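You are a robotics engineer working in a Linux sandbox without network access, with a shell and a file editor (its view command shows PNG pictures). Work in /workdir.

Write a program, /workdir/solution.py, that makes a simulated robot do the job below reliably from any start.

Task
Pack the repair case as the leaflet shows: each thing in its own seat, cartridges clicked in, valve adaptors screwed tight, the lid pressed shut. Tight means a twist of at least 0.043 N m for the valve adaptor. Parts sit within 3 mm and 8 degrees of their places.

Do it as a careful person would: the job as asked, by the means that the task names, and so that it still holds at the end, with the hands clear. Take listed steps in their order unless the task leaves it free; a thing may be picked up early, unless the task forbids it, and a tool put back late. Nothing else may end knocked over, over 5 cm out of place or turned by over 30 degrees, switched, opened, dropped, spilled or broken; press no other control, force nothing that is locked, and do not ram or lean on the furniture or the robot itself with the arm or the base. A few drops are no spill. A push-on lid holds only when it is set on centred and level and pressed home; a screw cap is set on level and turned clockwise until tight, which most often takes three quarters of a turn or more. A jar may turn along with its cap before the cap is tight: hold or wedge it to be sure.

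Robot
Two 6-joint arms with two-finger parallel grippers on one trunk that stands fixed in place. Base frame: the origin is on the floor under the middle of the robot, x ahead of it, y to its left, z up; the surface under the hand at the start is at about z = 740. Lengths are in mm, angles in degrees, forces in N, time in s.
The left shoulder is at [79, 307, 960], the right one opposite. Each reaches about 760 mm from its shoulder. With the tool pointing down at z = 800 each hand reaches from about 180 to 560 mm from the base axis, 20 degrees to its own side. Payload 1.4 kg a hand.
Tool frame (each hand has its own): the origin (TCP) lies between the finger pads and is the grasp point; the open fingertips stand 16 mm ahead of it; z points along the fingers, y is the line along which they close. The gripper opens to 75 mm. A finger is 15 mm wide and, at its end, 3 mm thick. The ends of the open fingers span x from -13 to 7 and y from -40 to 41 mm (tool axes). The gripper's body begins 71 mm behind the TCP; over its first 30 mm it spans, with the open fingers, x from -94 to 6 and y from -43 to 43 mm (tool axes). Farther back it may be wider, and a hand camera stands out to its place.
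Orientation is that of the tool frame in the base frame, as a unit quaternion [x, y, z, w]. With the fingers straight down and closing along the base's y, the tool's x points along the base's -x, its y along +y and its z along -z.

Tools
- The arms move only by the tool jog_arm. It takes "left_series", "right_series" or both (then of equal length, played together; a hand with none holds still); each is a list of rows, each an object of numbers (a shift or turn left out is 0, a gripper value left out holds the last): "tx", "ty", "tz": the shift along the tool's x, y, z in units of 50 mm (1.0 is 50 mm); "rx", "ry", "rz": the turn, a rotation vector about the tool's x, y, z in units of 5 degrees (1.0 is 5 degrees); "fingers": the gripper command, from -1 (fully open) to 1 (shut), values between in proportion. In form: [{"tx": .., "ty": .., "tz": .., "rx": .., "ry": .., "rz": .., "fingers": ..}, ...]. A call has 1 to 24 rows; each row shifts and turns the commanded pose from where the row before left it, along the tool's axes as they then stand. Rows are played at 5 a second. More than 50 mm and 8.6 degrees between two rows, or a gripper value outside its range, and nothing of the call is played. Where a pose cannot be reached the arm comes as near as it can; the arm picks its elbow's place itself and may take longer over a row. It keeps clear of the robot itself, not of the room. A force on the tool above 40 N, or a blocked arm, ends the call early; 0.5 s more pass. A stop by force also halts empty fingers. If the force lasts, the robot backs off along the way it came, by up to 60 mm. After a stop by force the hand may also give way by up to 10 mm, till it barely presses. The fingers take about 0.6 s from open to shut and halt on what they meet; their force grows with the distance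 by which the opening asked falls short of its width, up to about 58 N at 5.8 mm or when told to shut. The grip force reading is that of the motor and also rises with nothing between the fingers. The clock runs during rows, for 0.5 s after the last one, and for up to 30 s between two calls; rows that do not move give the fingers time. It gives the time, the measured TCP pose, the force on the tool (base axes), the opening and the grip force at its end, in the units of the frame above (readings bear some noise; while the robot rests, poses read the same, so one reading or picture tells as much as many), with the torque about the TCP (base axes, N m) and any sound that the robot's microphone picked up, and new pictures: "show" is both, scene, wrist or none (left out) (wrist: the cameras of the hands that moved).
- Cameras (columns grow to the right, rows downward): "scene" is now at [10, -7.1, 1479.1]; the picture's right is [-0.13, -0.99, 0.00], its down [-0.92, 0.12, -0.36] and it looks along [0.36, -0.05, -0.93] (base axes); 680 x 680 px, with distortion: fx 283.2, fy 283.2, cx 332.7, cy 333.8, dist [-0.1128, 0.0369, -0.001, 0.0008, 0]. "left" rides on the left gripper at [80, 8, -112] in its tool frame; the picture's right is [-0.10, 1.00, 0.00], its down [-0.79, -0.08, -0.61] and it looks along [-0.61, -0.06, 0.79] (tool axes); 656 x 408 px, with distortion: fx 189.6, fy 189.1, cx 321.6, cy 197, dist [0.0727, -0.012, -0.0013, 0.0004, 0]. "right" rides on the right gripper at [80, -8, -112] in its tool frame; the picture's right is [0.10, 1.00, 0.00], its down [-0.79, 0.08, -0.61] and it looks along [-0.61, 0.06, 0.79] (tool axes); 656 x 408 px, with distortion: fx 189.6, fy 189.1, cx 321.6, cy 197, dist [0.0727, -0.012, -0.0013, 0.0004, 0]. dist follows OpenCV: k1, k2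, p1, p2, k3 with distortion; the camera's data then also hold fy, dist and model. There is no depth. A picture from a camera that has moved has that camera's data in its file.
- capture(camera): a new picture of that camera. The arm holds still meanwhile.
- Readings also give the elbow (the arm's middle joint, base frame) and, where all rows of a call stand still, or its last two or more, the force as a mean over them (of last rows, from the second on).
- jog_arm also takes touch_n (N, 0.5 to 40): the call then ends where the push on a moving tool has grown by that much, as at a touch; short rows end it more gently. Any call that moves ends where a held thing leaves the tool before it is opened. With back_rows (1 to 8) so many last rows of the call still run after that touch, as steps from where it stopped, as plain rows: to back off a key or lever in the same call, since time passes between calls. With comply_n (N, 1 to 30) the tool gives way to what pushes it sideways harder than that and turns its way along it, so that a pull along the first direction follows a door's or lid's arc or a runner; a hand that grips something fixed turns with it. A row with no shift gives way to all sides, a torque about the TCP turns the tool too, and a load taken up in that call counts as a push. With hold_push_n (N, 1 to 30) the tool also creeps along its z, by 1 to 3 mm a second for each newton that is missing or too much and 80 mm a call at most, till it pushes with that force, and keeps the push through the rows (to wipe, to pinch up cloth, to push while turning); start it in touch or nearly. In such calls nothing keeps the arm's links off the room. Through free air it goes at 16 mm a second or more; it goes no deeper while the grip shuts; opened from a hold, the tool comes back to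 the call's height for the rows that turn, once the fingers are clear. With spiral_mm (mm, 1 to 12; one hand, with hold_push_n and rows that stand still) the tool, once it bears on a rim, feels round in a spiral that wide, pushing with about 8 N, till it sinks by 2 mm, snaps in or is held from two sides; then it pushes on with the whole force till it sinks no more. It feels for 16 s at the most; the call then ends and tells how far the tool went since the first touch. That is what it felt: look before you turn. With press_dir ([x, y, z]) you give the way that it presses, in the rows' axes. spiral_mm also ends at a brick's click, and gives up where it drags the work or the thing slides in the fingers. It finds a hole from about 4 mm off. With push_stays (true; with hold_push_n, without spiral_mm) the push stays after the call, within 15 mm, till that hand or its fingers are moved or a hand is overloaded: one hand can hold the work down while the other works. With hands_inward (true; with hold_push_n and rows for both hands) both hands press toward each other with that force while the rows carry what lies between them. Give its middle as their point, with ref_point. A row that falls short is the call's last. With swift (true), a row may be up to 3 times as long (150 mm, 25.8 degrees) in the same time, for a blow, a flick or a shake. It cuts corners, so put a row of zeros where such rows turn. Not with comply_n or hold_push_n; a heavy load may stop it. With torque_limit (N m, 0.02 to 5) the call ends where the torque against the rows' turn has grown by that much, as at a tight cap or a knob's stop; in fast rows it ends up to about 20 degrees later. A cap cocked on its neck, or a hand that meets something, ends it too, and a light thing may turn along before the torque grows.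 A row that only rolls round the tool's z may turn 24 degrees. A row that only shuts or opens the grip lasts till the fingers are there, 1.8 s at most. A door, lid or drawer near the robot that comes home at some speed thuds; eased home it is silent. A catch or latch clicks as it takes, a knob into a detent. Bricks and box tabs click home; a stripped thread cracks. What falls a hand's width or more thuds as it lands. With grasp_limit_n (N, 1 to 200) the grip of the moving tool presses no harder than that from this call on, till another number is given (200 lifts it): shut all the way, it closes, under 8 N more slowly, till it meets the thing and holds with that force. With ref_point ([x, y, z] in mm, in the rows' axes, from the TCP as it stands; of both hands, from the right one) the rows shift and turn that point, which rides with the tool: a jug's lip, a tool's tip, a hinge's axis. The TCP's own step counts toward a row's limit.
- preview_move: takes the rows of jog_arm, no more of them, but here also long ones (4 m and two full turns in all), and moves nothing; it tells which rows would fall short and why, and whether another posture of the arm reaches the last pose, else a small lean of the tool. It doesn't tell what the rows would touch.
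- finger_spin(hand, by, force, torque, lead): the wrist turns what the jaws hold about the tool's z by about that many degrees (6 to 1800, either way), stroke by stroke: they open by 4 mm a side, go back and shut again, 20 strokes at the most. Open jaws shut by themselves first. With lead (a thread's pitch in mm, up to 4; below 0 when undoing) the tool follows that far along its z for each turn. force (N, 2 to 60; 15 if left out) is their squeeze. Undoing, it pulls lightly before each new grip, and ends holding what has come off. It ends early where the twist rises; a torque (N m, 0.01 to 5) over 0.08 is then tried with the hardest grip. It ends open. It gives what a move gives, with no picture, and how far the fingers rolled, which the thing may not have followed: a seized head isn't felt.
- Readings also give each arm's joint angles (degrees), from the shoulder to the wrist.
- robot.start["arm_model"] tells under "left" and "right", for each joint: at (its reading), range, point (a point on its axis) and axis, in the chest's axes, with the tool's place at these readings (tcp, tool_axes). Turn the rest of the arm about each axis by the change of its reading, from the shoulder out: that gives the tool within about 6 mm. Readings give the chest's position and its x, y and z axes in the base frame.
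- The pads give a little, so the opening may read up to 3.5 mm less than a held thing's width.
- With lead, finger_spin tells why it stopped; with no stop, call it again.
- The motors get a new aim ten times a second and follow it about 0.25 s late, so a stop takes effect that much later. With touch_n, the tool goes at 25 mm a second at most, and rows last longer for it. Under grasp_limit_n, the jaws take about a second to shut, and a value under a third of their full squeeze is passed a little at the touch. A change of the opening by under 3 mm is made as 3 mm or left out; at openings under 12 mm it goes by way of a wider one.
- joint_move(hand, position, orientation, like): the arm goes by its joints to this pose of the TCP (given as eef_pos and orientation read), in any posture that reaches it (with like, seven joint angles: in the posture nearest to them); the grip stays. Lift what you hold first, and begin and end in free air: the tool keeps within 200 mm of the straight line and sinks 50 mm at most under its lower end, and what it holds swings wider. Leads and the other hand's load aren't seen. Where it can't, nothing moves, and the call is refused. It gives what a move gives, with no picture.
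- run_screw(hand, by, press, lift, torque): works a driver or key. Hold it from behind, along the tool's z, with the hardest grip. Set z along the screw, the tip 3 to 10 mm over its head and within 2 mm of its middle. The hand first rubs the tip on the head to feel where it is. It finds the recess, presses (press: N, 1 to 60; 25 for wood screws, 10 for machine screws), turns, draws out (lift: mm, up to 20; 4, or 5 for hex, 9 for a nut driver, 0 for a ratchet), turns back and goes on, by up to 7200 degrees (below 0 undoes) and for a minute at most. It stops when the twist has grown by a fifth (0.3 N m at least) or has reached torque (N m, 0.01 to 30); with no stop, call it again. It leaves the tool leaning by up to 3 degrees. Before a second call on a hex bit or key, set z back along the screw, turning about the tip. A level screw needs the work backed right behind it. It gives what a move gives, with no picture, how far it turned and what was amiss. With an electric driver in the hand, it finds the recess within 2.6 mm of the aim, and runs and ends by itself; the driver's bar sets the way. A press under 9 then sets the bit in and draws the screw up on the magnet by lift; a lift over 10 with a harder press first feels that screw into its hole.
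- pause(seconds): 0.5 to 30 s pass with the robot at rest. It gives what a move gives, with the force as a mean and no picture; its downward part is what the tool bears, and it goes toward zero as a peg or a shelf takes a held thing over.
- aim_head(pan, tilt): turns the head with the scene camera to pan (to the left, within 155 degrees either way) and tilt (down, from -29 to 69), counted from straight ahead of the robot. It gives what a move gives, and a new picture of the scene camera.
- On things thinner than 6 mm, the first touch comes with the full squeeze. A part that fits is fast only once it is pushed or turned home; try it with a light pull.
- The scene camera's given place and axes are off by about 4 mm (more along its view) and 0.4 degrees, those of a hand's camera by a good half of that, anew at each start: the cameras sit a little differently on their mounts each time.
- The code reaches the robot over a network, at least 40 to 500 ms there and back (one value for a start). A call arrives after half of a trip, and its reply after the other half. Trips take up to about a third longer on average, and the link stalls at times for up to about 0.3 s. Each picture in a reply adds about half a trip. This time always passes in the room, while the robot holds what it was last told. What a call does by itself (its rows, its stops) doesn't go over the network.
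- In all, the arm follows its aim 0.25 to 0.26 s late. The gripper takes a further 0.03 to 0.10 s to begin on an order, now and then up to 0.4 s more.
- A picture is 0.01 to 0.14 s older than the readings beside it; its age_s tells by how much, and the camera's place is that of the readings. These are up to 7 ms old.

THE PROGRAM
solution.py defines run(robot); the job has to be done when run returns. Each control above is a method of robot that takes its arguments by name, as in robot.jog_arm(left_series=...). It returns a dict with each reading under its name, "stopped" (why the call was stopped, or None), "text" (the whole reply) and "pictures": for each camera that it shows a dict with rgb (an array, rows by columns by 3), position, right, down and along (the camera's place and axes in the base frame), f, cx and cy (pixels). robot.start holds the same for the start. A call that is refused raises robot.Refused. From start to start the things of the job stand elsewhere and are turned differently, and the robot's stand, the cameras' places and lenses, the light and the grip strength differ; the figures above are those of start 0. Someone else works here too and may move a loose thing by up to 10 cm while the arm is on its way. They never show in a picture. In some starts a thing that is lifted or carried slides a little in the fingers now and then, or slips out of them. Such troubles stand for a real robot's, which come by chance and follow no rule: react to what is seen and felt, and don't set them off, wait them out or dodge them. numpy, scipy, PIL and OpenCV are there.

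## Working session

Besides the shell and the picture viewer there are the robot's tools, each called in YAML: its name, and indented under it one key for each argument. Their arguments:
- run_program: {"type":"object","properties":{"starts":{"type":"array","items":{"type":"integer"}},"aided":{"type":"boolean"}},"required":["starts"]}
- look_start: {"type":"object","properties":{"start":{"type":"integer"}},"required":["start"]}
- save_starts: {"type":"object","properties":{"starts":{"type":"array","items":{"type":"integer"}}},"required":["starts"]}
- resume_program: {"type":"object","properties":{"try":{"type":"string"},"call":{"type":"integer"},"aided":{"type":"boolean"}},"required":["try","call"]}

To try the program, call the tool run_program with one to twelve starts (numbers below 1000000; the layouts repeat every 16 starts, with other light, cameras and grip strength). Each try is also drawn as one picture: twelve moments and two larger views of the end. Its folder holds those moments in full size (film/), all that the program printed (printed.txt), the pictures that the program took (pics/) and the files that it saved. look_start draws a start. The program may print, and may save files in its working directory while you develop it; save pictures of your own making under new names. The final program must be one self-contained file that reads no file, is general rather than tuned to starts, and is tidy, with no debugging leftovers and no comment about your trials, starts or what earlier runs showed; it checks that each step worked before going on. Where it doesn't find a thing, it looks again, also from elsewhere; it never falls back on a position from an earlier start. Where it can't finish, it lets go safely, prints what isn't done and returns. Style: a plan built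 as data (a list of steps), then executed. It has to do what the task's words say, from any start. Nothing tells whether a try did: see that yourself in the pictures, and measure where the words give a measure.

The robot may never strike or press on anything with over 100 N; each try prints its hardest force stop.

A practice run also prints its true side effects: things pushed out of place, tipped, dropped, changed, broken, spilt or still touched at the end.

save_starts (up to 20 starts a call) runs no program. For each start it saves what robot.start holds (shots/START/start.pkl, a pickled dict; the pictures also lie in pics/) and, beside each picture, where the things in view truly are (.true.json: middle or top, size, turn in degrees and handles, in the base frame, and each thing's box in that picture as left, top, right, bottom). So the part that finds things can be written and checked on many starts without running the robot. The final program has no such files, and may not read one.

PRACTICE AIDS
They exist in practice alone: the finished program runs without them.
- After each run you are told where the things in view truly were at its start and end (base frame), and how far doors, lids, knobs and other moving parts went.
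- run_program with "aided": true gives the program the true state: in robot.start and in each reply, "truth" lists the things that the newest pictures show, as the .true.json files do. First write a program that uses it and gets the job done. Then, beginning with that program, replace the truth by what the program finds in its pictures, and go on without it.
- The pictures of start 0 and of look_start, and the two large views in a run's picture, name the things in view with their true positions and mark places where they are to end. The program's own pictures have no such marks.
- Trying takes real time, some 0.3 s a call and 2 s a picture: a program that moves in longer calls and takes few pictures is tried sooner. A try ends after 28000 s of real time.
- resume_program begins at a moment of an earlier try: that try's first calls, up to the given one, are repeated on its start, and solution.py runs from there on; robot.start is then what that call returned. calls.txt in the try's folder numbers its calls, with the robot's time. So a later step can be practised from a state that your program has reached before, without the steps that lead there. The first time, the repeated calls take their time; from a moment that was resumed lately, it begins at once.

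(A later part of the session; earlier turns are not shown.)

```bash
cd /workdir; ls; wc -l src/*.py dev/*.py
```

```text
build.sh
dev
pics
runs
shots
solution.py
src
start0
truths.txt
v
   101 src/a_head.py
    79 src/b_mesh.py
    66 src/c_kin.py
   139 src/d_cam.py
   106 src/e_match.py
    84 src/f_case.py
   118 src/g_parts.py
   188 src/h_arm.py
    70 src/i_room.py
    51 src/j_calibrate.py
    91 src/k_grasp.py
    46 src/l_bench.py
   252 src/m_hands.py
    15 dev/an6.py
    24 dev/an7.py
    11 dev/an7b.py
    10 dev/an8.py
    12 dev/an9.py
    32 dev/armfit.py
    32 dev/armfit2.py
    49 dev/armfit3.py
    23 dev/bundle.py
    10 dev/bundle_up.py
    19 dev/cal1.py
    38 dev/cal2.py
    26 dev/cal3.py
    16 dev/cal4.py
    32 dev/cal5.py
    20 dev/cam.py
    79 dev/casefit.py
    12 dev/col.py
    18 dev/env.py
    56 dev/fing.py
    30 dev/fing2.py
    16 dev/heads.py
    13 dev/hyst.py
    14 dev/hyst2.py
    36 dev/kin.py
    17 dev/kin0.py
    27 dev/kin_.py
    29 dev/lay.py
     8 dev/leaf.py
    11 dev/parts0.py
    45 dev/pfit.py
    43 dev/pfit2.py
    22 dev/plot.py
    20 dev/pv.py
    23 dev/rect.py
     8 dev/refit.py
    14 dev/show.py
    21 dev/t1.py
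     7 dev/t2.py
    24 dev/t3.py
     9 dev/v1.py
    18 dev/v2.py
     8 dev/v3.py
    22 dev/wrap.py
    24 dev/x1.py
    40 dev/x2.py
    36 dev/x3.py
    39 dev/x4.py
    15 dev/x5.py
    20 dev/x6.py
    17 dev/x7.py
    17 dev/xh.py
    16 dev/xj.py
    40 dev/xlib.py
    21 dev/y1.py
    52 dev/y2.py
    33 dev/y3.py
    43 dev/y4.py
    34 dev/ylib.py
  2857 total
```

```bash
cd /workdir; cat src/a_head.py src/b_mesh.py src/c_kin.py src/d_cam.py
```

```text
"""Pack the touring repair case as its leaflet shows.

The head camera finds the things on the bench. A hand camera then measures each thing, and the
case, by matching a drawing of it to the picture. The joints are steered one by one against their
friction. Lengths are in mm, angles in degrees, and a pose is a 4 x 4 matrix.
"""
import itertools
import math
from dataclasses import dataclass, field

import cv2
import numpy as np
from scipy.optimize import least_squares
from scipy.spatial.transform import Rotation

BENCH_Z = 740.0


class Trouble(Exception):
    """A step did not go as it should."""


# ---------------------------------------------------------------- poses

def pose(place=(0, 0, 0), turn=None):
    result = np.zeros(np.shape(place)[:-1] + (4, 4)) + np.eye(4)
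    result[..., :3, 3] = place
    if turn is not None:
        result[..., :3, :3] = turn
    return result


def shift(x=0.0, y=0.0, z=0.0):
    return pose(np.stack(np.broadcast_arrays(x, y, z), -1))


def turn_in_plane(angle, i, j):
    result = np.zeros(np.shape(angle) + (4, 4)) + np.eye(4)
    c, s = np.cos(np.radians(angle)), np.sin(np.radians(angle))
    result[..., i, i], result[..., i, j], result[..., j, i], result[..., j, j] = c, -s, s, c
    return result


def turn_x(angle):
    return turn_in_plane(angle, 1, 2)


def turn_y(angle):
    return turn_in_plane(angle, 2, 0)


def turn_z(angle):
    return turn_in_plane(angle, 0, 1)


def inverse(frame):
    return np.linalg.inv(frame)


def carry(frame, points):
    """Points in the frame's parent; a stack of frames takes a list of points."""
    turned = np.asarray(points, float) @ np.swapaxes(frame[..., :3, :3], -1, -2)
    return turned + (frame[:3, 3] if frame.ndim == 2 else frame[..., None, :3, 3])


def from_six(six):
    """The pose of a shift and a rotation vector."""
    return pose(six[:3], cv2.Rodrigues(np.radians(np.asarray(six[3:6], float)))[0])


def to_six(frame):
    turn = Rotation.from_matrix(frame[..., :3, :3]).as_rotvec()
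    return np.concatenate([frame[..., :3, 3], np.degrees(turn)], -1)


def between(first, second, share):
    """The pose at a share of the straight way from one pose to another."""
    return first @ from_six(to_six(inverse(first) @ second) * share)


def angle_of(y, x):
    return np.degrees(np.arctan2(y, x))


def yaw_of(frame, axis=0):
    return angle_of(frame[..., 1, axis], frame[..., 0, axis])


def lean_of(frame):
    """How far the z axis stands from upright."""
    return np.degrees(np.arccos(np.clip(frame[..., 2, 2], -1, 1)))


def wrapped(angle, period=360.0):
    return (angle + period / 2) % period - period / 2


def norm(vectors):
    return np.linalg.norm(vectors, axis=-1)


# ---------------------------------------------------------------- shapes

class Mesh:
    """Small four-cornered faces, each with its outward normal and its colour."""

    def __init__(self, quads, normals, colours):
        self.quads = np.asarray(quads, float).reshape(-1, 4, 3)
        self.normals = np.asarray(normals, float).reshape(-1, 3)
        self.colours = np.broadcast_to(np.asarray(colours, float), self.normals.shape)

    def moved(self, frame):
        return Mesh(carry(frame, self.quads), self.normals @ frame[:3, :3].T, self.colours)

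    def only(self, kept):
        return Mesh(self.quads[kept], self.normals[kept], self.colours[kept])

    def corners(self):
        return self.quads.reshape(-1, 3)


def joined(meshes):
    return Mesh(*(np.concatenate([getattr(mesh, name) for mesh in meshes])
                  for name in ("quads", "normals", "colours")))


def sheet(corners, behind, colour, step):
    """A four-cornered face that looks away from a point behind it, cut into small ones."""
    a, b, c, d = np.asarray(corners, float)
    u = np.linspace(0, 1, 2 + int(max(norm(b - a), norm(c - d)) / step))[:, None, None]
    v = np.linspace(0, 1, 2 + int(max(norm(d - a), norm(c - b)) / step))[None, :, None]
    net = (a + (b - a) * u) * (1 - v) + (d + (c - d) * u) * v
    quads = np.stack([net[:-1, :-1], net[1:, :-1], net[1:, 1:], net[:-1, 1:]], 2).reshape(-1, 4, 3)
    normal = np.cross(c - a, d - b)
    normal *= np.sign(normal @ (a - behind)) / norm(normal)
    return Mesh(quads, np.tile(normal, (len(quads), 1)), colour)


def loft(sections, colour, step=6.0):
    """A body through rectangles, each given as (z, least x, most x, least y, most y)."""
    rings = np.array([[(x0, y0, z), (x1, y0, z), (x1, y1, z), (x0, y1, z)] for z, x0, x1, y0, y1 in sections], float)
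    faces = [sheet(rings[0], rings[1].mean(0), colour, step), sheet(rings[-1], rings[-2].mean(0), colour, step)]
    for (low, high), i in itertools.product(zip(rings, rings[1:]), range(4)):
        faces.append(sheet([low[i - 1], low[i], high[i], high[i - 1]], (low + high).mean(0) / 2, colour, step))
    return joined(faces)


def box(xs, ys, zs, colour, step=6.0):
    return loft([(z, *xs, *ys) for z in zs], colour, step)


def lathe(outline, sides=20, step=5.0):
    """A body turned about z. The outline runs outward, up and inward as (radius, height, colour)."""
    angles = np.linspace(0, 2 * np.pi, sides + 1)
    spokes = np.stack([np.cos(angles), np.sin(angles), 0 * angles], 1)
    middles = (spokes[1:] + spokes[:-1]) / 2
    rings = []
    for (r0, z0, _), (r1, z1, colour) in zip(outline, outline[1:]):
        length = math.hypot(r1 - r0, z1 - z0)
        normals = (middles * (z1 - z0) + [0, 0, r0 - r1]) / length
        cuts = np.linspace((r0, z0), (r1, z1), 1 + math.ceil(length / step))
        for (ra, za), (rb, zb) in zip(cuts, cuts[1:]):
            a, b = spokes * ra + [0, 0, za], spokes * rb + [0, 0, zb]
            rings.append(Mesh(np.stack([a[:-1], a[1:], b[1:], b[:-1]], 1), normals, colour))
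    return joined(rings)


def tube(inner, outer, zs, colour):
    low, high = zs
    outline = [(outer, low), (outer, high), (inner, high)] + [(inner, low)] * (inner > 0)
    return lathe([(r, z, colour) for r, z in outline], sides=max(14, int(outer * 1.6)))


def fence(half_x, half_y, thick, zs, colour):
    """Four walls round a rectangle."""
    x, y = half_x + thick, half_y + thick
    return joined([box((-x, x), (half_y, y), zs, colour), box((-x, x), (-y, -half_y), zs, colour),
                   box((half_x, x), (-half_y, half_y), zs, colour), box((-x, -half_x), (-half_y, half_y), zs, colour)])


# ---------------------------------------------------------------- the arms' build

SIGNS = {"left": -1, "right": 1}
JOINT_RANGE = np.array([[-148, -88, 16, -88, 2, -118], [173, 118, 175, 88, 178, 118]], float)
UPPER_ARM, FOREARM, WRIST_LINK = 264.0, (-60.0, 0.0, 245.0), 74.0
TCP_FROM_WRIST = np.array([44.0, 0.0, 166.3])
DOWN = turn_y(180)


def arm_base(side):
    return np.array([60.0, -300.0 * SIGNS[side], 960.0])


def elbow_pose(side, joints):
    turned = pose(arm_base(side)) @ turn_z(SIGNS[side] * joints[..., 0])
    return turned @ shift(20) @ turn_y(joints[..., 1]) @ shift(z=UPPER_ARM)


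def tool_pose(side, joints):
    sign = SIGNS[side]
    wrist = elbow_pose(side, joints) @ turn_y(joints[..., 2]) @ pose(FOREARM) @ turn_y(joints[..., 3])
    hand = shift(z=WRIST_LINK) @ turn_x(sign * (joints[..., 4] - 90)) @ turn_z(sign * joints[..., 5])
    return wrist @ hand @ pose(TCP_FROM_WRIST)


def joints_for(side, tool):
    """The joint angles for tool poses. A pose that is too far off gets a straight elbow."""
    sign = SIGNS[side]
    x, y, z = np.moveaxis((tool @ pose(-TCP_FROM_WRIST))[..., :3, 3] - arm_base(side), -1, 0)
    heading = angle_of(y, x)
    seen = turn_z(-heading) @ tool
    pitch = angle_of(seen[..., 0, 2], seen[..., 2, 2]) % 360
    swing = -np.degrees(np.arcsin(np.clip(seen[..., 1, 2], -1, 1)))
    roll = yaw_of(turn_x(-swing) @ turn_y(-pitch) @ seen)
    out = np.hypot(x, y) - 20 - WRIST_LINK * np.sin(np.radians(pitch))
    up = z - WRIST_LINK * np.cos(np.radians(pitch))
    forearm = norm(FOREARM)
    bend = np.arccos(np.clip((out ** 2 + up ** 2 - UPPER_ARM ** 2 - forearm ** 2) / (2 * UPPER_ARM * forearm), -1, 1))
    shoulder = angle_of(out, up) - angle_of(forearm * np.sin(bend), UPPER_ARM + forearm * np.cos(bend))
    elbow = np.degrees(bend) - angle_of(FOREARM[0], FOREARM[2])
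    return np.stack([sign * heading, shoulder, elbow, pitch - shoulder - elbow, 90 + sign * swing, sign * roll], -1)


def joint_room(joints):
    """How far the nearest joint is from an end of its range."""
    return np.minimum(joints - JOINT_RANGE[0], JOINT_RANGE[1] - joints).min(-1)


def leverage(side, joints, point=(0, 0, 0)):
    """How a point of the tool shifts, and how the tool turns, for a degree of each joint: a 6 x 6 matrix."""
    here, nudged = (tool_pose(side, angles) @ pose(point) for angles in (joints, joints + 0.01 * np.eye(6)))
    return np.hstack([nudged[:, :3, 3] - here[:3, 3], to_six(nudged @ inverse(here))[:, 3:]]).T / 0.01


def read_joints(side, reply):
    """The joint readings, with their rounding undone by the places of the tool and the elbow."""
    def places(angles):
        return np.concatenate([tool_pose(side, angles)[..., :3, 3], elbow_pose(side, angles)[..., :3, 3]], -1)

    joints = np.delete(np.array(reply[side + "_joint angles"], float), 2)
    slope = (places(joints + 0.01 * np.eye(6)) - places(joints)).T / 0.01
    miss = np.concatenate([reply[side + "_eef_pos"], reply[side + "_elbow"]]) - places(joints)
    weighted = slope.T * [100, 100, 100, 9, 9, 0]
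    return joints + np.linalg.solve(weighted @ slope + 800 * np.eye(6), weighted @ miss)


# ---------------------------------------------------------------- pictures

BENCH_COLOUR = np.float32([76, 102, 101])


class Picture:
    """A picture with its lens and its camera's pose, with the colour cast taken out by the bench's colour."""

    def __init__(self, data):
        rgb = np.asarray(data["rgb"])[..., :3].astype(np.float32)
        red, green, blue = np.moveaxis(rgb, -1, 0)
        teal = (green > 1.2 * red) & (blue > 1.1 * red) & (blue < 1.25 * green) & (green > 45)
        self.rgb = rgb * (BENCH_COLOUR / np.median(rgb[teal], 0)) if teal.sum() > 500 else rgb
        self.height, self.width = rgb.shape[:2]
        self.matrix = np.array([[data["f"], 0, data["cx"]], [0, data.get("fy", data["f"]), data["cy"]], [0, 0, 1]], float)
        self.dist = np.array(data.get("dist", np.zeros(5)), float)
        left, _, right = np.linalg.svd(np.array([data["right"], data["down"], data["along"]], float).T)
        self.camera = pose(data["position"], left @ right)
        self.hidden = np.zeros((self.height, self.width), bool)

    def pixels(self, points):
        """Where points in the camera's frame show."""
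        depth = np.maximum(points[..., 2], 1e-3)
        x, y = points[..., 0] / depth, points[..., 1] / depth
        r2 = np.minimum(x * x + y * y, 4.5)
        k1, k2, p1, p2, k3 = self.dist
        gain = 1 + r2 * (k1 + r2 * (k2 + r2 * k3))
        cross = np.clip(x * y, -2.25, 2.25)
        u = x * gain + 2 * p1 * cross + p2 * (r2 + 2 * np.minimum(x * x, r2))
        v = y * gain + 2 * p2 * cross + p1 * (r2 + 2 * np.minimum(y * y, r2))
        return np.stack([u, v], -1) * np.diag(self.matrix)[:2] + self.matrix[:2, 2]

    def rays(self, pixels):
        """The lines of sight of pixels, in the camera's frame, at depth one."""
        flat = np.asarray(pixels, np.float64).reshape(-1, 1, 2)
        plane = cv2.undistortPointsIter(flat, self.matrix, self.dist, None, None, (1, 12, 0)).reshape(-1, 2)
        return np.column_stack([plane, np.ones(len(plane))])

    def view_of(self, frame):
        return inverse(self.camera) @ frame

    def at_height(self, pixels, z):
        """The points of the base frame at height z that show at pixels."""
        rays = self.rays(pixels) @ self.camera[:3, :3].T
        return self.camera[:3, 3] + rays * ((z - self.camera[2, 3]) / np.minimum(rays[:, 2:], -1e-3))

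    def shows(self, points, margin=0):
        """Which points of the base frame are in plain view."""
        seen = carry(inverse(self.camera), points)
        u, v = np.moveaxis(self.pixels(seen), -1, 0)
        inside = (np.minimum(u, self.width - 1 - u) > margin) & (np.minimum(v, self.height - 1 - v) > margin)
        covered = self.hidden[np.clip(v, 0, self.height - 1).astype(int), np.clip(u, 0, self.width - 1).astype(int)]
        return inside & (seen[..., 2] > 20) & ~covered

    def without(self, meshes, border=2):
        """The same picture with meshes of the base frame blanked out."""
        other = object.__new__(Picture)
        vars(other).update(vars(self), hidden=self.hidden.copy())
        for mesh in meshes:
            drawing = draw(self, mesh.moved(inverse(self.camera)), fine=1)
            if drawing is not None:
                other.hidden[drawing.window] |= grown(drawing.cover, border) > 0
        return other


def grown(image, radius):
    return cv2.dilate(image, cv2.getStructuringElement(cv2.MORPH_ELLIPSE, (2 * radius + 1,) * 2))


def sample(image, pixels):
    """The image's values at a list or a grid of pixels."""
    grid = np.asarray(pixels, np.float32)
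    values = cv2.remap(image, grid if grid.ndim == 3 else grid[None], None, cv2.INTER_LINEAR, borderMode=cv2.BORDER_REPLICATE)
    return values if grid.ndim == 3 else values[0]


def smoothed(image, weight, sigma):
    """The image blurred, with the pixels of zero weight left out."""
    total = cv2.GaussianBlur(weight, (0, 0), sigma)[..., None]
    return cv2.GaussianBlur(image * weight[..., None], (0, 0), sigma) / (total + 1e-6)


@dataclass
class Drawing:
    window: tuple
    colour: np.ndarray
    cover: np.ndarray
    depth: np.ndarray
    glare: np.ndarray = False


def draw(picture, mesh, margin=12, fine=3):
    """Paint a mesh that is given in the camera's frame, far faces first."""
    centres = mesh.quads.mean(1)
    corners = picture.pixels(mesh.quads)
    size = np.array([picture.width, picture.height])
    seen = ((centres * mesh.normals).sum(1) < 0) & (mesh.quads[..., 2].min(1) > 10)
    seen &= (corners.max(1) > 0).all(1) & (corners.min(1) < size).all(1) & (np.abs(corners).max((1, 2)) < 3000)
    faces = np.flatnonzero(seen)
    if len(faces) == 0:
        return None
    faces = faces[np.argsort(-norm(centres[faces]))]
    low = np.clip(corners[faces].min((0, 1)) - margin, 0, size).astype(int)
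    high = np.clip(corners[faces].max((0, 1)) + margin, 0, size).astype(int)
    width, height = high - low
    order = np.zeros((height * fine, width * fine), np.uint16)
    for rank, quad in enumerate(np.rint(((corners[faces] - low + 0.5) * fine - 0.5) * 16).astype(np.int32), 1):
        cv2.fillConvexPoly(order, quad, rank, cv2.LINE_8, 4)
    light = 0.62 + 0.38 * np.clip(mesh.normals[faces] @ picture.camera[2, :3], -0.5, 1)
    palette = np.zeros((len(faces) + 1, 4), np.float32)
    palette[1:, :3], palette[1:, 3] = mesh.colours[faces] * light[:, None], 1
    painted = cv2.resize(palette[order], (width, height), interpolation=cv2.INTER_AREA)
    nearest = cv2.dilate(order, np.ones((3 * fine, 3 * fine), np.uint8))[fine // 2::fine, fine // 2::fine]
    depth = np.concatenate([[0], centres[faces, 2]]).astype(np.float32)[nearest]
    return Drawing((slice(low[1], high[1]), slice(low[0], high[0])), painted[..., :3], painted[..., 3], depth)


def painter(mesh, backdrop=None, flat=False):
    """A function that paints the mesh, as bright as the real thing, on a backdrop or on the blurred ground round it."""
    def paint(picture, view, margin):
        drawing = draw(picture, mesh.moved(view), margin)
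        if drawing is None:
            return None
        real, visible = picture.rgb[drawing.window], ~picture.hidden[drawing.window]
        around = ((grown(drawing.cover, 2) == 0) & visible).astype(np.float32)
        ground = smoothed(real, around + 1e-3, 4)
        if backdrop is not None:
            ground *= backdrop[drawing.window] / (smoothed(backdrop[drawing.window], around + 1e-3, 4) + 1)
        solid = (drawing.cover > 0.9) & visible
        if solid.any() and flat:
            drawing.colour = drawing.cover[..., None] * np.median(real[solid], 0)
        elif solid.any():
            drawing.colour *= np.clip(np.median(real[solid].sum(1) / drawing.colour[solid].sum(1)), 0.6, 1.5)
        drawing.colour = drawing.colour + (1 - drawing.cover[..., None]) * ground
        drawing.glare = solid & (real.min(2) > np.maximum(1.5 * drawing.colour.min(2) + 25, 1.15 * ground.min(2)))
        return drawing
    return paint
```

```bash
cd /workdir; cat src/e_match.py src/f_case.py src/g_parts.py
```

```text
# ---------------------------------------------------------------- matching drawings to pictures

TONES = np.array([[0.33, 0.34, 0.33], [0.6, -0.6, 0], [0.3, 0.3, -0.6]], np.float32)


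def band(rgb, weight, blur):
    """The detail of an image at one scale, as brightness and two colour differences, with shade taken out."""
    fine, wide = (smoothed(rgb, weight, sigma) @ TONES.T for sigma in (blur, 2.5 * blur + 2))
    return (fine - wide) / (np.maximum(wide[..., :1], 0) + 14)


@dataclass
class Match:
    view: np.ndarray
    score: float = 0.0
    count: int = 0
    information: np.ndarray = field(default_factory=lambda: np.zeros((6, 6)))


def compare(picture, paint, view, blur):
    """The drawn and the real detail round a thing, or None where too little of it shows."""
    drawing = paint(picture, view, int(8 + 4 * blur))
    if drawing is None or min(drawing.cover.shape) < 8:
        return None
    weight = (~picture.hidden[drawing.window]).astype(np.float32)
    want = band(cv2.GaussianBlur(drawing.colour, (0, 0), 0.8), weight, blur)
    glare = np.asarray(drawing.glare)[..., None]
    real = band(np.where(glare, drawing.colour, picture.rgb[drawing.window]), weight, blur)
    usable = (grown(1 - weight, 1 + int(blur)) == 0) & (grown(drawing.cover, 1 + int(blur)) > 0)
    return (drawing, want, real, usable) if usable.sum() > 25 else None


def slide(picture, paint, view, blur, reach):
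    """Turn the line of sight by up to `reach` pixels, to where the drawing fits the picture best."""
    found = compare(picture, paint, view, blur)
    if found is None:
        return view
    drawing, want, _, usable = found
    visible = (~picture.hidden).astype(np.float32)
    whole = band(picture.rgb, visible, blur) * visible[..., None]
    rows, columns = drawing.window
    area = cv2.copyMakeBorder(whole, *[reach] * 4, cv2.BORDER_CONSTANT)
    area = area[rows.start:rows.stop + 2 * reach, columns.start:columns.stop + 2 * reach]
    overlap = cv2.matchTemplate(area, want * usable[..., None], cv2.TM_CCORR)
    energy = cv2.matchTemplate((area ** 2).sum(2), usable.astype(np.float32), cv2.TM_CCORR)
    best = np.array(cv2.minMaxLoc(overlap / np.sqrt(energy + 0.3 * (want[usable] ** 2).sum()))[3]) - reach
    middle = np.argwhere(usable).mean(0)[::-1] + [columns.start, rows.start]
    before, after = (ray / norm(ray) for ray in picture.rays([middle, middle + best]))
    return pose(turn=cv2.Rodrigues(np.cross(before, after))[0]) @ view


def match(picture, paint, view, spread, blurs, anchor=None):
    """Move a thing's pose in the camera's frame till its drawing lies on the picture.

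    `spread` holds how far it may stray from `anchor` in each of its own six freedoms.
    """
    anchor = view if anchor is None else anchor
    prior = np.diag(1 / np.asarray(spread, float) ** 2)
    nudges = [from_six(0.01 * unit) for unit in np.eye(6)]
    result = Match(view)
    for blur in blurs:
        found = compare(picture, paint, view, blur)
        if found is None:
            return Match(view)
        drawing, want, real, usable = found
        slope = np.stack(np.gradient(want, axis=(1, 0)), -1)
        strength = np.sqrt((slope ** 2).sum((2, 3)))
        depth = np.where(drawing.depth > 0, drawing.depth, grown(drawing.depth, 4))
        chosen = np.argwhere(usable & (depth > 0) & (strength > 0.12 * np.percentile(strength[usable], 95)))
        if len(chosen) < 20:
            return Match(view)
        stride = 1 + len(chosen) // 9000
        rows, columns = chosen[::stride].T
        corner = np.array([drawing.window[1].start, drawing.window[0].start])
        points = carry(inverse(view), picture.rays(np.stack([columns, rows], 1) + corner) * depth[rows, columns, None])
        here = picture.pixels(carry(view, points))
        motion = np.stack([picture.pixels(carry(view @ nudge, points)) - here for nudge in nudges], -1) / 0.01
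        jacobian = slope[rows, columns] @ motion
        wanted = want[rows, columns]
        weight = np.ones((len(rows), 1))
        for _ in range(8):
            got = sample(real, picture.pixels(carry(view, points)) - corner)
            gain = math.sqrt((weight * got ** 2).sum() / (weight * wanted ** 2).sum() + 1e-9)
            error = got / gain - wanted
            size = (error ** 2).sum(1, keepdims=True)
            noise = np.median(size) + 1e-5
            weight = 1 / (1 + size / (4 * noise))
            weighted = (jacobian * weight[..., None]).reshape(-1, 6) * stride / (noise * (6 + 8 * blur ** 2))
            information = weighted.T @ jacobian.reshape(-1, 6)
            pull = weighted.T @ error.ravel() + prior @ to_six(inverse(anchor) @ view)
            view = view @ from_six(-np.linalg.solve(information + prior, pull))
        score = (got * wanted).sum() / math.sqrt((got ** 2).sum() * (wanted ** 2).sum() + 1e-9)
        result = Match(view, float(score), len(chosen), information)
    return result


def measured(picture, mesh, guess, spread, blurs, axes=None, reach=0, backdrop=None):
    """The pose of a mesh that is near a guess, and how well it fits. `spread` counts along `axes`, from its middle."""
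    corners = mesh.corners()
    middle = pose(carry(guess, (corners.min(0) + corners.max(0)) / 2), axes)
    paint = painter(mesh.moved(inverse(middle) @ guess), backdrop)
    anchor = picture.view_of(middle)
    found = match(picture, paint, slide(picture, paint, anchor, blurs[0], reach) if reach else anchor, spread, blurs, anchor)
    return picture.camera @ found.view @ inverse(middle) @ guess, found.score


# ---------------------------------------------------------------- the case

CASE_HALF = (144.0, 87.0)
FLOOR, WALL_TOP, WALL_THICK = 4.5, 12.9, 2.8
CASE_GREY, BLACK = (130, 130, 130), (42, 42, 42)
LEVER_SEATS = [(-75.9, -1.9), (-75.9, 29.1), (-75.9, 60.0)]
CLIP_XS, CLIP_YS = (24.1, 60.1), (57.3, 19.2)
PAD_SEATS = [(36.1, -49.9), (62.0, -49.9)]
CELL_SEATS = [(117.8, 63.9), (117.8, 37.0)]
STUDS = [(120.6, 7.7), (120.6, -22.9)]
TAPE_SEAT, TIN_SEAT, KEY_SEAT = (-107.8, -50.8), (-51.9, -50.9), (-1.85, -53.8)
HEAD_SEAT, GLUE_SEAT, CHALK_SEAT = (91.9, -20.9), (93.0, -59.9), (123.9, -61.9)


def case_mesh():
    def ring(place, inner, top, thick=2.6):
        return tube(inner, inner + thick, (FLOOR, top), CASE_GREY).moved(shift(*place))

    half_x, half_y = (half - WALL_THICK for half in CASE_HALF)
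    wall = fence(half_x, half_y, WALL_THICK, (0, WALL_TOP), CASE_GREY)
    inner = (np.abs(wall.quads[..., :2]).max(1) < [half_x + 0.1, half_y + 0.1]).all(1)
    wall.quads[inner, :, 2] = np.maximum(wall.quads[inner, :, 2], FLOOR)
    clip = joined([box((-3.6, 3.6), ys, (FLOOR, top), BLACK)
                   for ys, top in (((-12.15, 12.15), 6.1), ((12.15, 14.05), 20.1), ((-14.05, -12.15), 20.1))])
    parts = [wall, ring(TAPE_SEAT, 0, 14.1, 10.9), ring(TIN_SEAT, 19.6, 9.0), ring(KEY_SEAT, 0, 18.3, 3.7),
             ring(HEAD_SEAT, 9.7, 11.6), ring(GLUE_SEAT, 10.6, 11.5)]
    parts += [fence(52.7, 8.7, 2.55, (FLOOR, 8.6), CASE_GREY).moved(shift(*seat)) for seat in LEVER_SEATS]
    parts += [fence(6.25, 21.85, 2.55, (FLOOR, 9.0), CASE_GREY).moved(shift(*seat)) for seat in PAD_SEATS]
    parts += [clip.moved(shift(x, y)) for x in CLIP_XS for y in CLIP_YS]
    parts += [ring(seat, 6.75, 13.5) for seat in (*CELL_SEATS, CHALK_SEAT)]
    parts += [ring(seat, 0, 7.0, 5.5) for seat in STUDS]
    parts += [tube(0, 2.35, (7, 16), (165, 165, 165)).moved(shift(*seat)) for seat in STUDS]
    mesh = joined(parts)
    return mesh.only(mesh.normals[:, 2] > -0.5)


def stamp(heights, mesh, corner, scale=1, base=0.0):
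    """Raise a map of heights to the top of a mesh. Rows run along y and columns along x."""
    tops = mesh.quads[..., 2].max(1) - base
    faces = np.flatnonzero(mesh.normals[:, 2] > 0.05)
    layer = np.zeros_like(heights)
    for face in faces[np.argsort(tops[faces])]:
        outline = np.rint((mesh.quads[face, :, :2] - corner) * scale * 16).astype(np.int32)
        cv2.fillConvexPoly(layer, outline, float(tops[face]), cv2.LINE_8, 4)
    np.maximum(heights, layer, out=heights)


def case_painter(mesh):
    """A function that paints the case on the bench, with its floor darker near the ribs."""
    corner, heights = np.array([-160, -100]), np.zeros((800, 1280), np.float32)
    stamp(heights, mesh, corner, 4, FLOOR)
    shade = np.exp(-0.35 * cv2.GaussianBlur(np.minimum(heights / 4, 1), (0, 0), 12)
                   - 0.55 * cv2.GaussianBlur(np.minimum(heights / 12, 1), (0, 0), 17))
    sight_lines = {}

    def paint(picture, view, margin):
        drawing = draw(picture, mesh.moved(view), margin)
        if drawing is None:
            return None
        lens = picture.matrix.tobytes()
        if lens not in sight_lines:
            grid = np.mgrid[:picture.height, :picture.width][::-1].transpose(1, 2, 0)
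            sight_lines[lens] = picture.rays(grid).reshape(picture.rgb.shape).astype(np.float32)
        eye = inverse(view).astype(np.float32)
        rays = sight_lines[lens][drawing.window] @ eye[:3, :3].T
        depth = (FLOOR - eye[2, 3]) / np.minimum(rays[..., 2], -1e-3)
        spots = eye[:2, 3] + rays[..., :2] * depth[..., None]
        inside = (np.abs(spots) < np.subtract(CASE_HALF, 0.5)).all(2)
        floor = sample(shade, (spots - corner) * 4)[..., None] * np.float32(CASE_GREY)
        ground = np.where(inside[..., None], floor, 0.8 * BENCH_COLOUR)
        drawing.colour = (drawing.colour + (1 - drawing.cover[..., None]) * ground).astype(np.float32)
        visible = inside & ~picture.hidden[drawing.window]
        if visible.any():
            drawing.colour *= np.median(picture.rgb[drawing.window][visible] / drawing.colour[visible], 0)
        drawing.depth = np.where((drawing.depth == 0) & inside, depth, drawing.depth).astype(np.float32)
        drawing.cover = np.maximum(drawing.cover, inside).astype(np.float32)
        return drawing
    return paint


CASE_MESH = case_mesh()
paint_case = case_painter(CASE_MESH)


# ---------------------------------------------------------------- the things to pack

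ALONG_X = turn_y(90)
ROUND = tuple(range(0, 360, 15))


def lever_mesh(colour):
    def bar(*sections):
        return loft([(x, -6.4, 0, -half, half) for x, half in sections], colour).moved(ALONG_X)

    return joined([bar((-51.8, 5.3), (-49.3, 7.7), (-44.8, 7.7)), bar((-38.8, 7.7), (49.3, 7.7), (51.8, 5.3)),
                   box((-44.8, -38.8), (3, 7.7), (0, 6.4), colour), box((-44.8, -38.8), (-7.7, -3), (0, 6.4), colour),
                   box((-44.8, -38.8), (-3, 3), (0, 5), np.multiply(colour, 0.25)),
                   box((-29.5, 30), (-4.2, 4.2), (6.4, 10.4), colour), box((46, 51.5), (-4.5, 4.5), (6.4, 12.7), colour)])


def turned(*outline):
    """A turned body that starts on its axis or at its bore."""
    return lathe([(*outline[0], None), *outline[1:]], sides=max(16, int(1.4 * max(row[0] for row in outline))))


def part_meshes():
    soot, slate, steel, white = (28, 29, 29), (50, 49, 49), (140, 140, 138), (200, 195, 190)
    brass, dull_brass, amber, rust = (190, 152, 70), (125, 100, 38), (150, 118, 32), (148, 74, 56)
    green, card = (48, 112, 58), (90, 65, 44)
    blocks = [box((x - 5.8, x + 5.8), (-4.6, 4.6), (5.5, 15), rust) for x in (-13.9, 0, 13.9)]
    return {
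        "rim tape": turned((12, 0), (20.7, 0, soot), (20.7, 16, soot), (13, 16, slate), (12, 16, (165, 125, 92)), (12, 0, card)),
        "patch tin": turned((0, 0), (18.5, 0, steel), (18.5, 11, (120, 120, 120)), (19.2, 11, green), (19.2, 17, green), (0, 17, green)),
        "spoke key": turned((4.4, 0), (14.7, 0, steel), (14.7, 12, (105, 108, 106)), (4.4, 12, (150, 150, 150)), (4.4, 0, soot)),
        "brake pad": joined([box((-20.8, 20.8), (-5.3, 5.3), (0, 5.5), steel), *blocks]),
        "glue pot": turned((0, 0), (9.7, 0, amber), (9.7, 20, amber), (6.8, 21.6, amber), (6.8, 31, white), (0, 31, white)),
        "chalk": turned((0, 0), (5.7, 0, white), (5.7, 30, white), (0, 30, white)),
        "inflator head": turned((0, 0), (8.5, 0, soot), (8.5, 14, (75, 20, 16)), (10, 14, soot), (10, 21.6, soot), (5, 21.6, slate),
                                (5, 30, (95, 74, 22)), (0, 30, brass)),
        "lamp cell": turned((0, 0), (5.7, 0, soot), (5.7, 19.5, soot), (5.7, 28.5, dull_brass), (1.9, 28.5, brass), (1.9, 30, white),
                            (0, 30, white)),
        "cartridge": turned((0, -44), (5.5, -42.5, steel), (9.3, -38.5, steel), (10.7, -33, steel), (10.7, -23, steel),
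                            (10.7, 9.7, (165, 82, 28)), (10.7, 16, steel), (9, 23, steel), (4, 30, steel), (4, 44, steel),
                            (0, 44, steel)).moved(shift(z=11) @ ALONG_X),
        "valve adaptor": turned((0, 6), (3, 6, soot), (3, 0, (60, 45, 15)), (7.1, 0, dull_brass), (7.1, 11, (160, 128, 50)),
                                (3.4, 11, (160, 128, 50)), (3.4, 20, (160, 128, 50)), (0, 20, brass)),
        "green lever": lever_mesh((45, 112, 62)), "yellow lever": lever_mesh((180, 140, 40)), "blue lever": lever_mesh((55, 85, 155)),
    }


@dataclass(eq=False)
class Kind:
    """A sort of thing. Its frame has the origin in the middle of its underside and x along its length.

    The fingertips end `tips` over its underside, and it sinks by `rim` into its seat. `spins` are the turns
    that leave it the same, and `holds` the places along it, each with a turn, where the fingers may take it.
    """
    name: str
    width: float
    tips: float
    rim: float
    seats: list
    spins: tuple = ROUND
    holds: tuple = ((0, 0),)
    grip: float = 14.0
    topples: bool = False

    def __post_init__(self):
        self.mesh = MESHES[self.name]
        self.outline = np.unique(self.mesh.corners().round(1), axis=0)
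        self.centre = (self.outline.min(0) + self.outline.max(0)) / 2
        self.size = np.ptp(self.outline, axis=0)

    def width_for(self, grasp):
        """How wide it is between the fingers of tool poses in its own frame."""
        return np.where((np.abs(grasp[..., 0, 1]) > 0.7) & (self.spins != ROUND), self.size[0], self.width)

    def rests(self):
        """The ways it can rest on the bench."""
        return [np.eye(4)] + [shift(-self.centre[2], 0, self.size[0] / 2 + 0.2) @ ALONG_X] * self.topples


def seats_at(places, z=FLOOR, yaw=0):
    return [shift(x, y, z) @ turn_z(yaw) for x, y in places]


def both_ways(*places):
    return tuple(itertools.product(places, (0, 180)))


MESHES = part_meshes()
KINDS = {kind.name: kind for kind in (
    *(Kind(f"{colour} lever", 16, 2.8, 4.1, seats_at([seat]), (0,), both_ways(0, -14, 14, -28, 28, -41), 25)
      for colour, seat in zip(("green", "yellow", "blue"), LEVER_SEATS)),
    Kind("cartridge", 22, 4.5, 14, seats_at([(48.0, y) for y in CLIP_YS], 6.1), (0,), both_ways(-6, -30, 10), 40),
    Kind("spoke key", 30, 3.5, 13.8, seats_at([KEY_SEAT]), grip=20),
    Kind("patch tin", 39, 7, 4.5, seats_at([TIN_SEAT])),
    Kind("rim tape", 42, 5.5, 9.6, seats_at([TAPE_SEAT])),
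    Kind("brake pad", 11, 6, 4.5, seats_at(PAD_SEATS, yaw=90), (0, 180), ((0, 0), (-13, 0), (13, 0), (0, 90)), 20),
    Kind("valve adaptor", 15, 4, 9, seats_at(STUDS, 7.0), grip=20, topples=True),
    Kind("lamp cell", 12, 12, 9, seats_at(CELL_SEATS), topples=True),
    Kind("inflator head", 21, 11, 7.1, seats_at([HEAD_SEAT]), topples=True),
    Kind("chalk", 12, 12, 9, seats_at([CHALK_SEAT]), grip=10, topples=True),
    Kind("glue pot", 20, 10, 7, seats_at([GLUE_SEAT]), grip=10, topples=True),
)}


@dataclass(eq=False)
class Thing:
    kind: Kind
    pose: np.ndarray
    seat: np.ndarray = None

    @property
    def mesh(self):
        return self.kind.mesh.moved(self.pose)

    @property
    def centre(self):
        return carry(self.pose, self.kind.centre)
```

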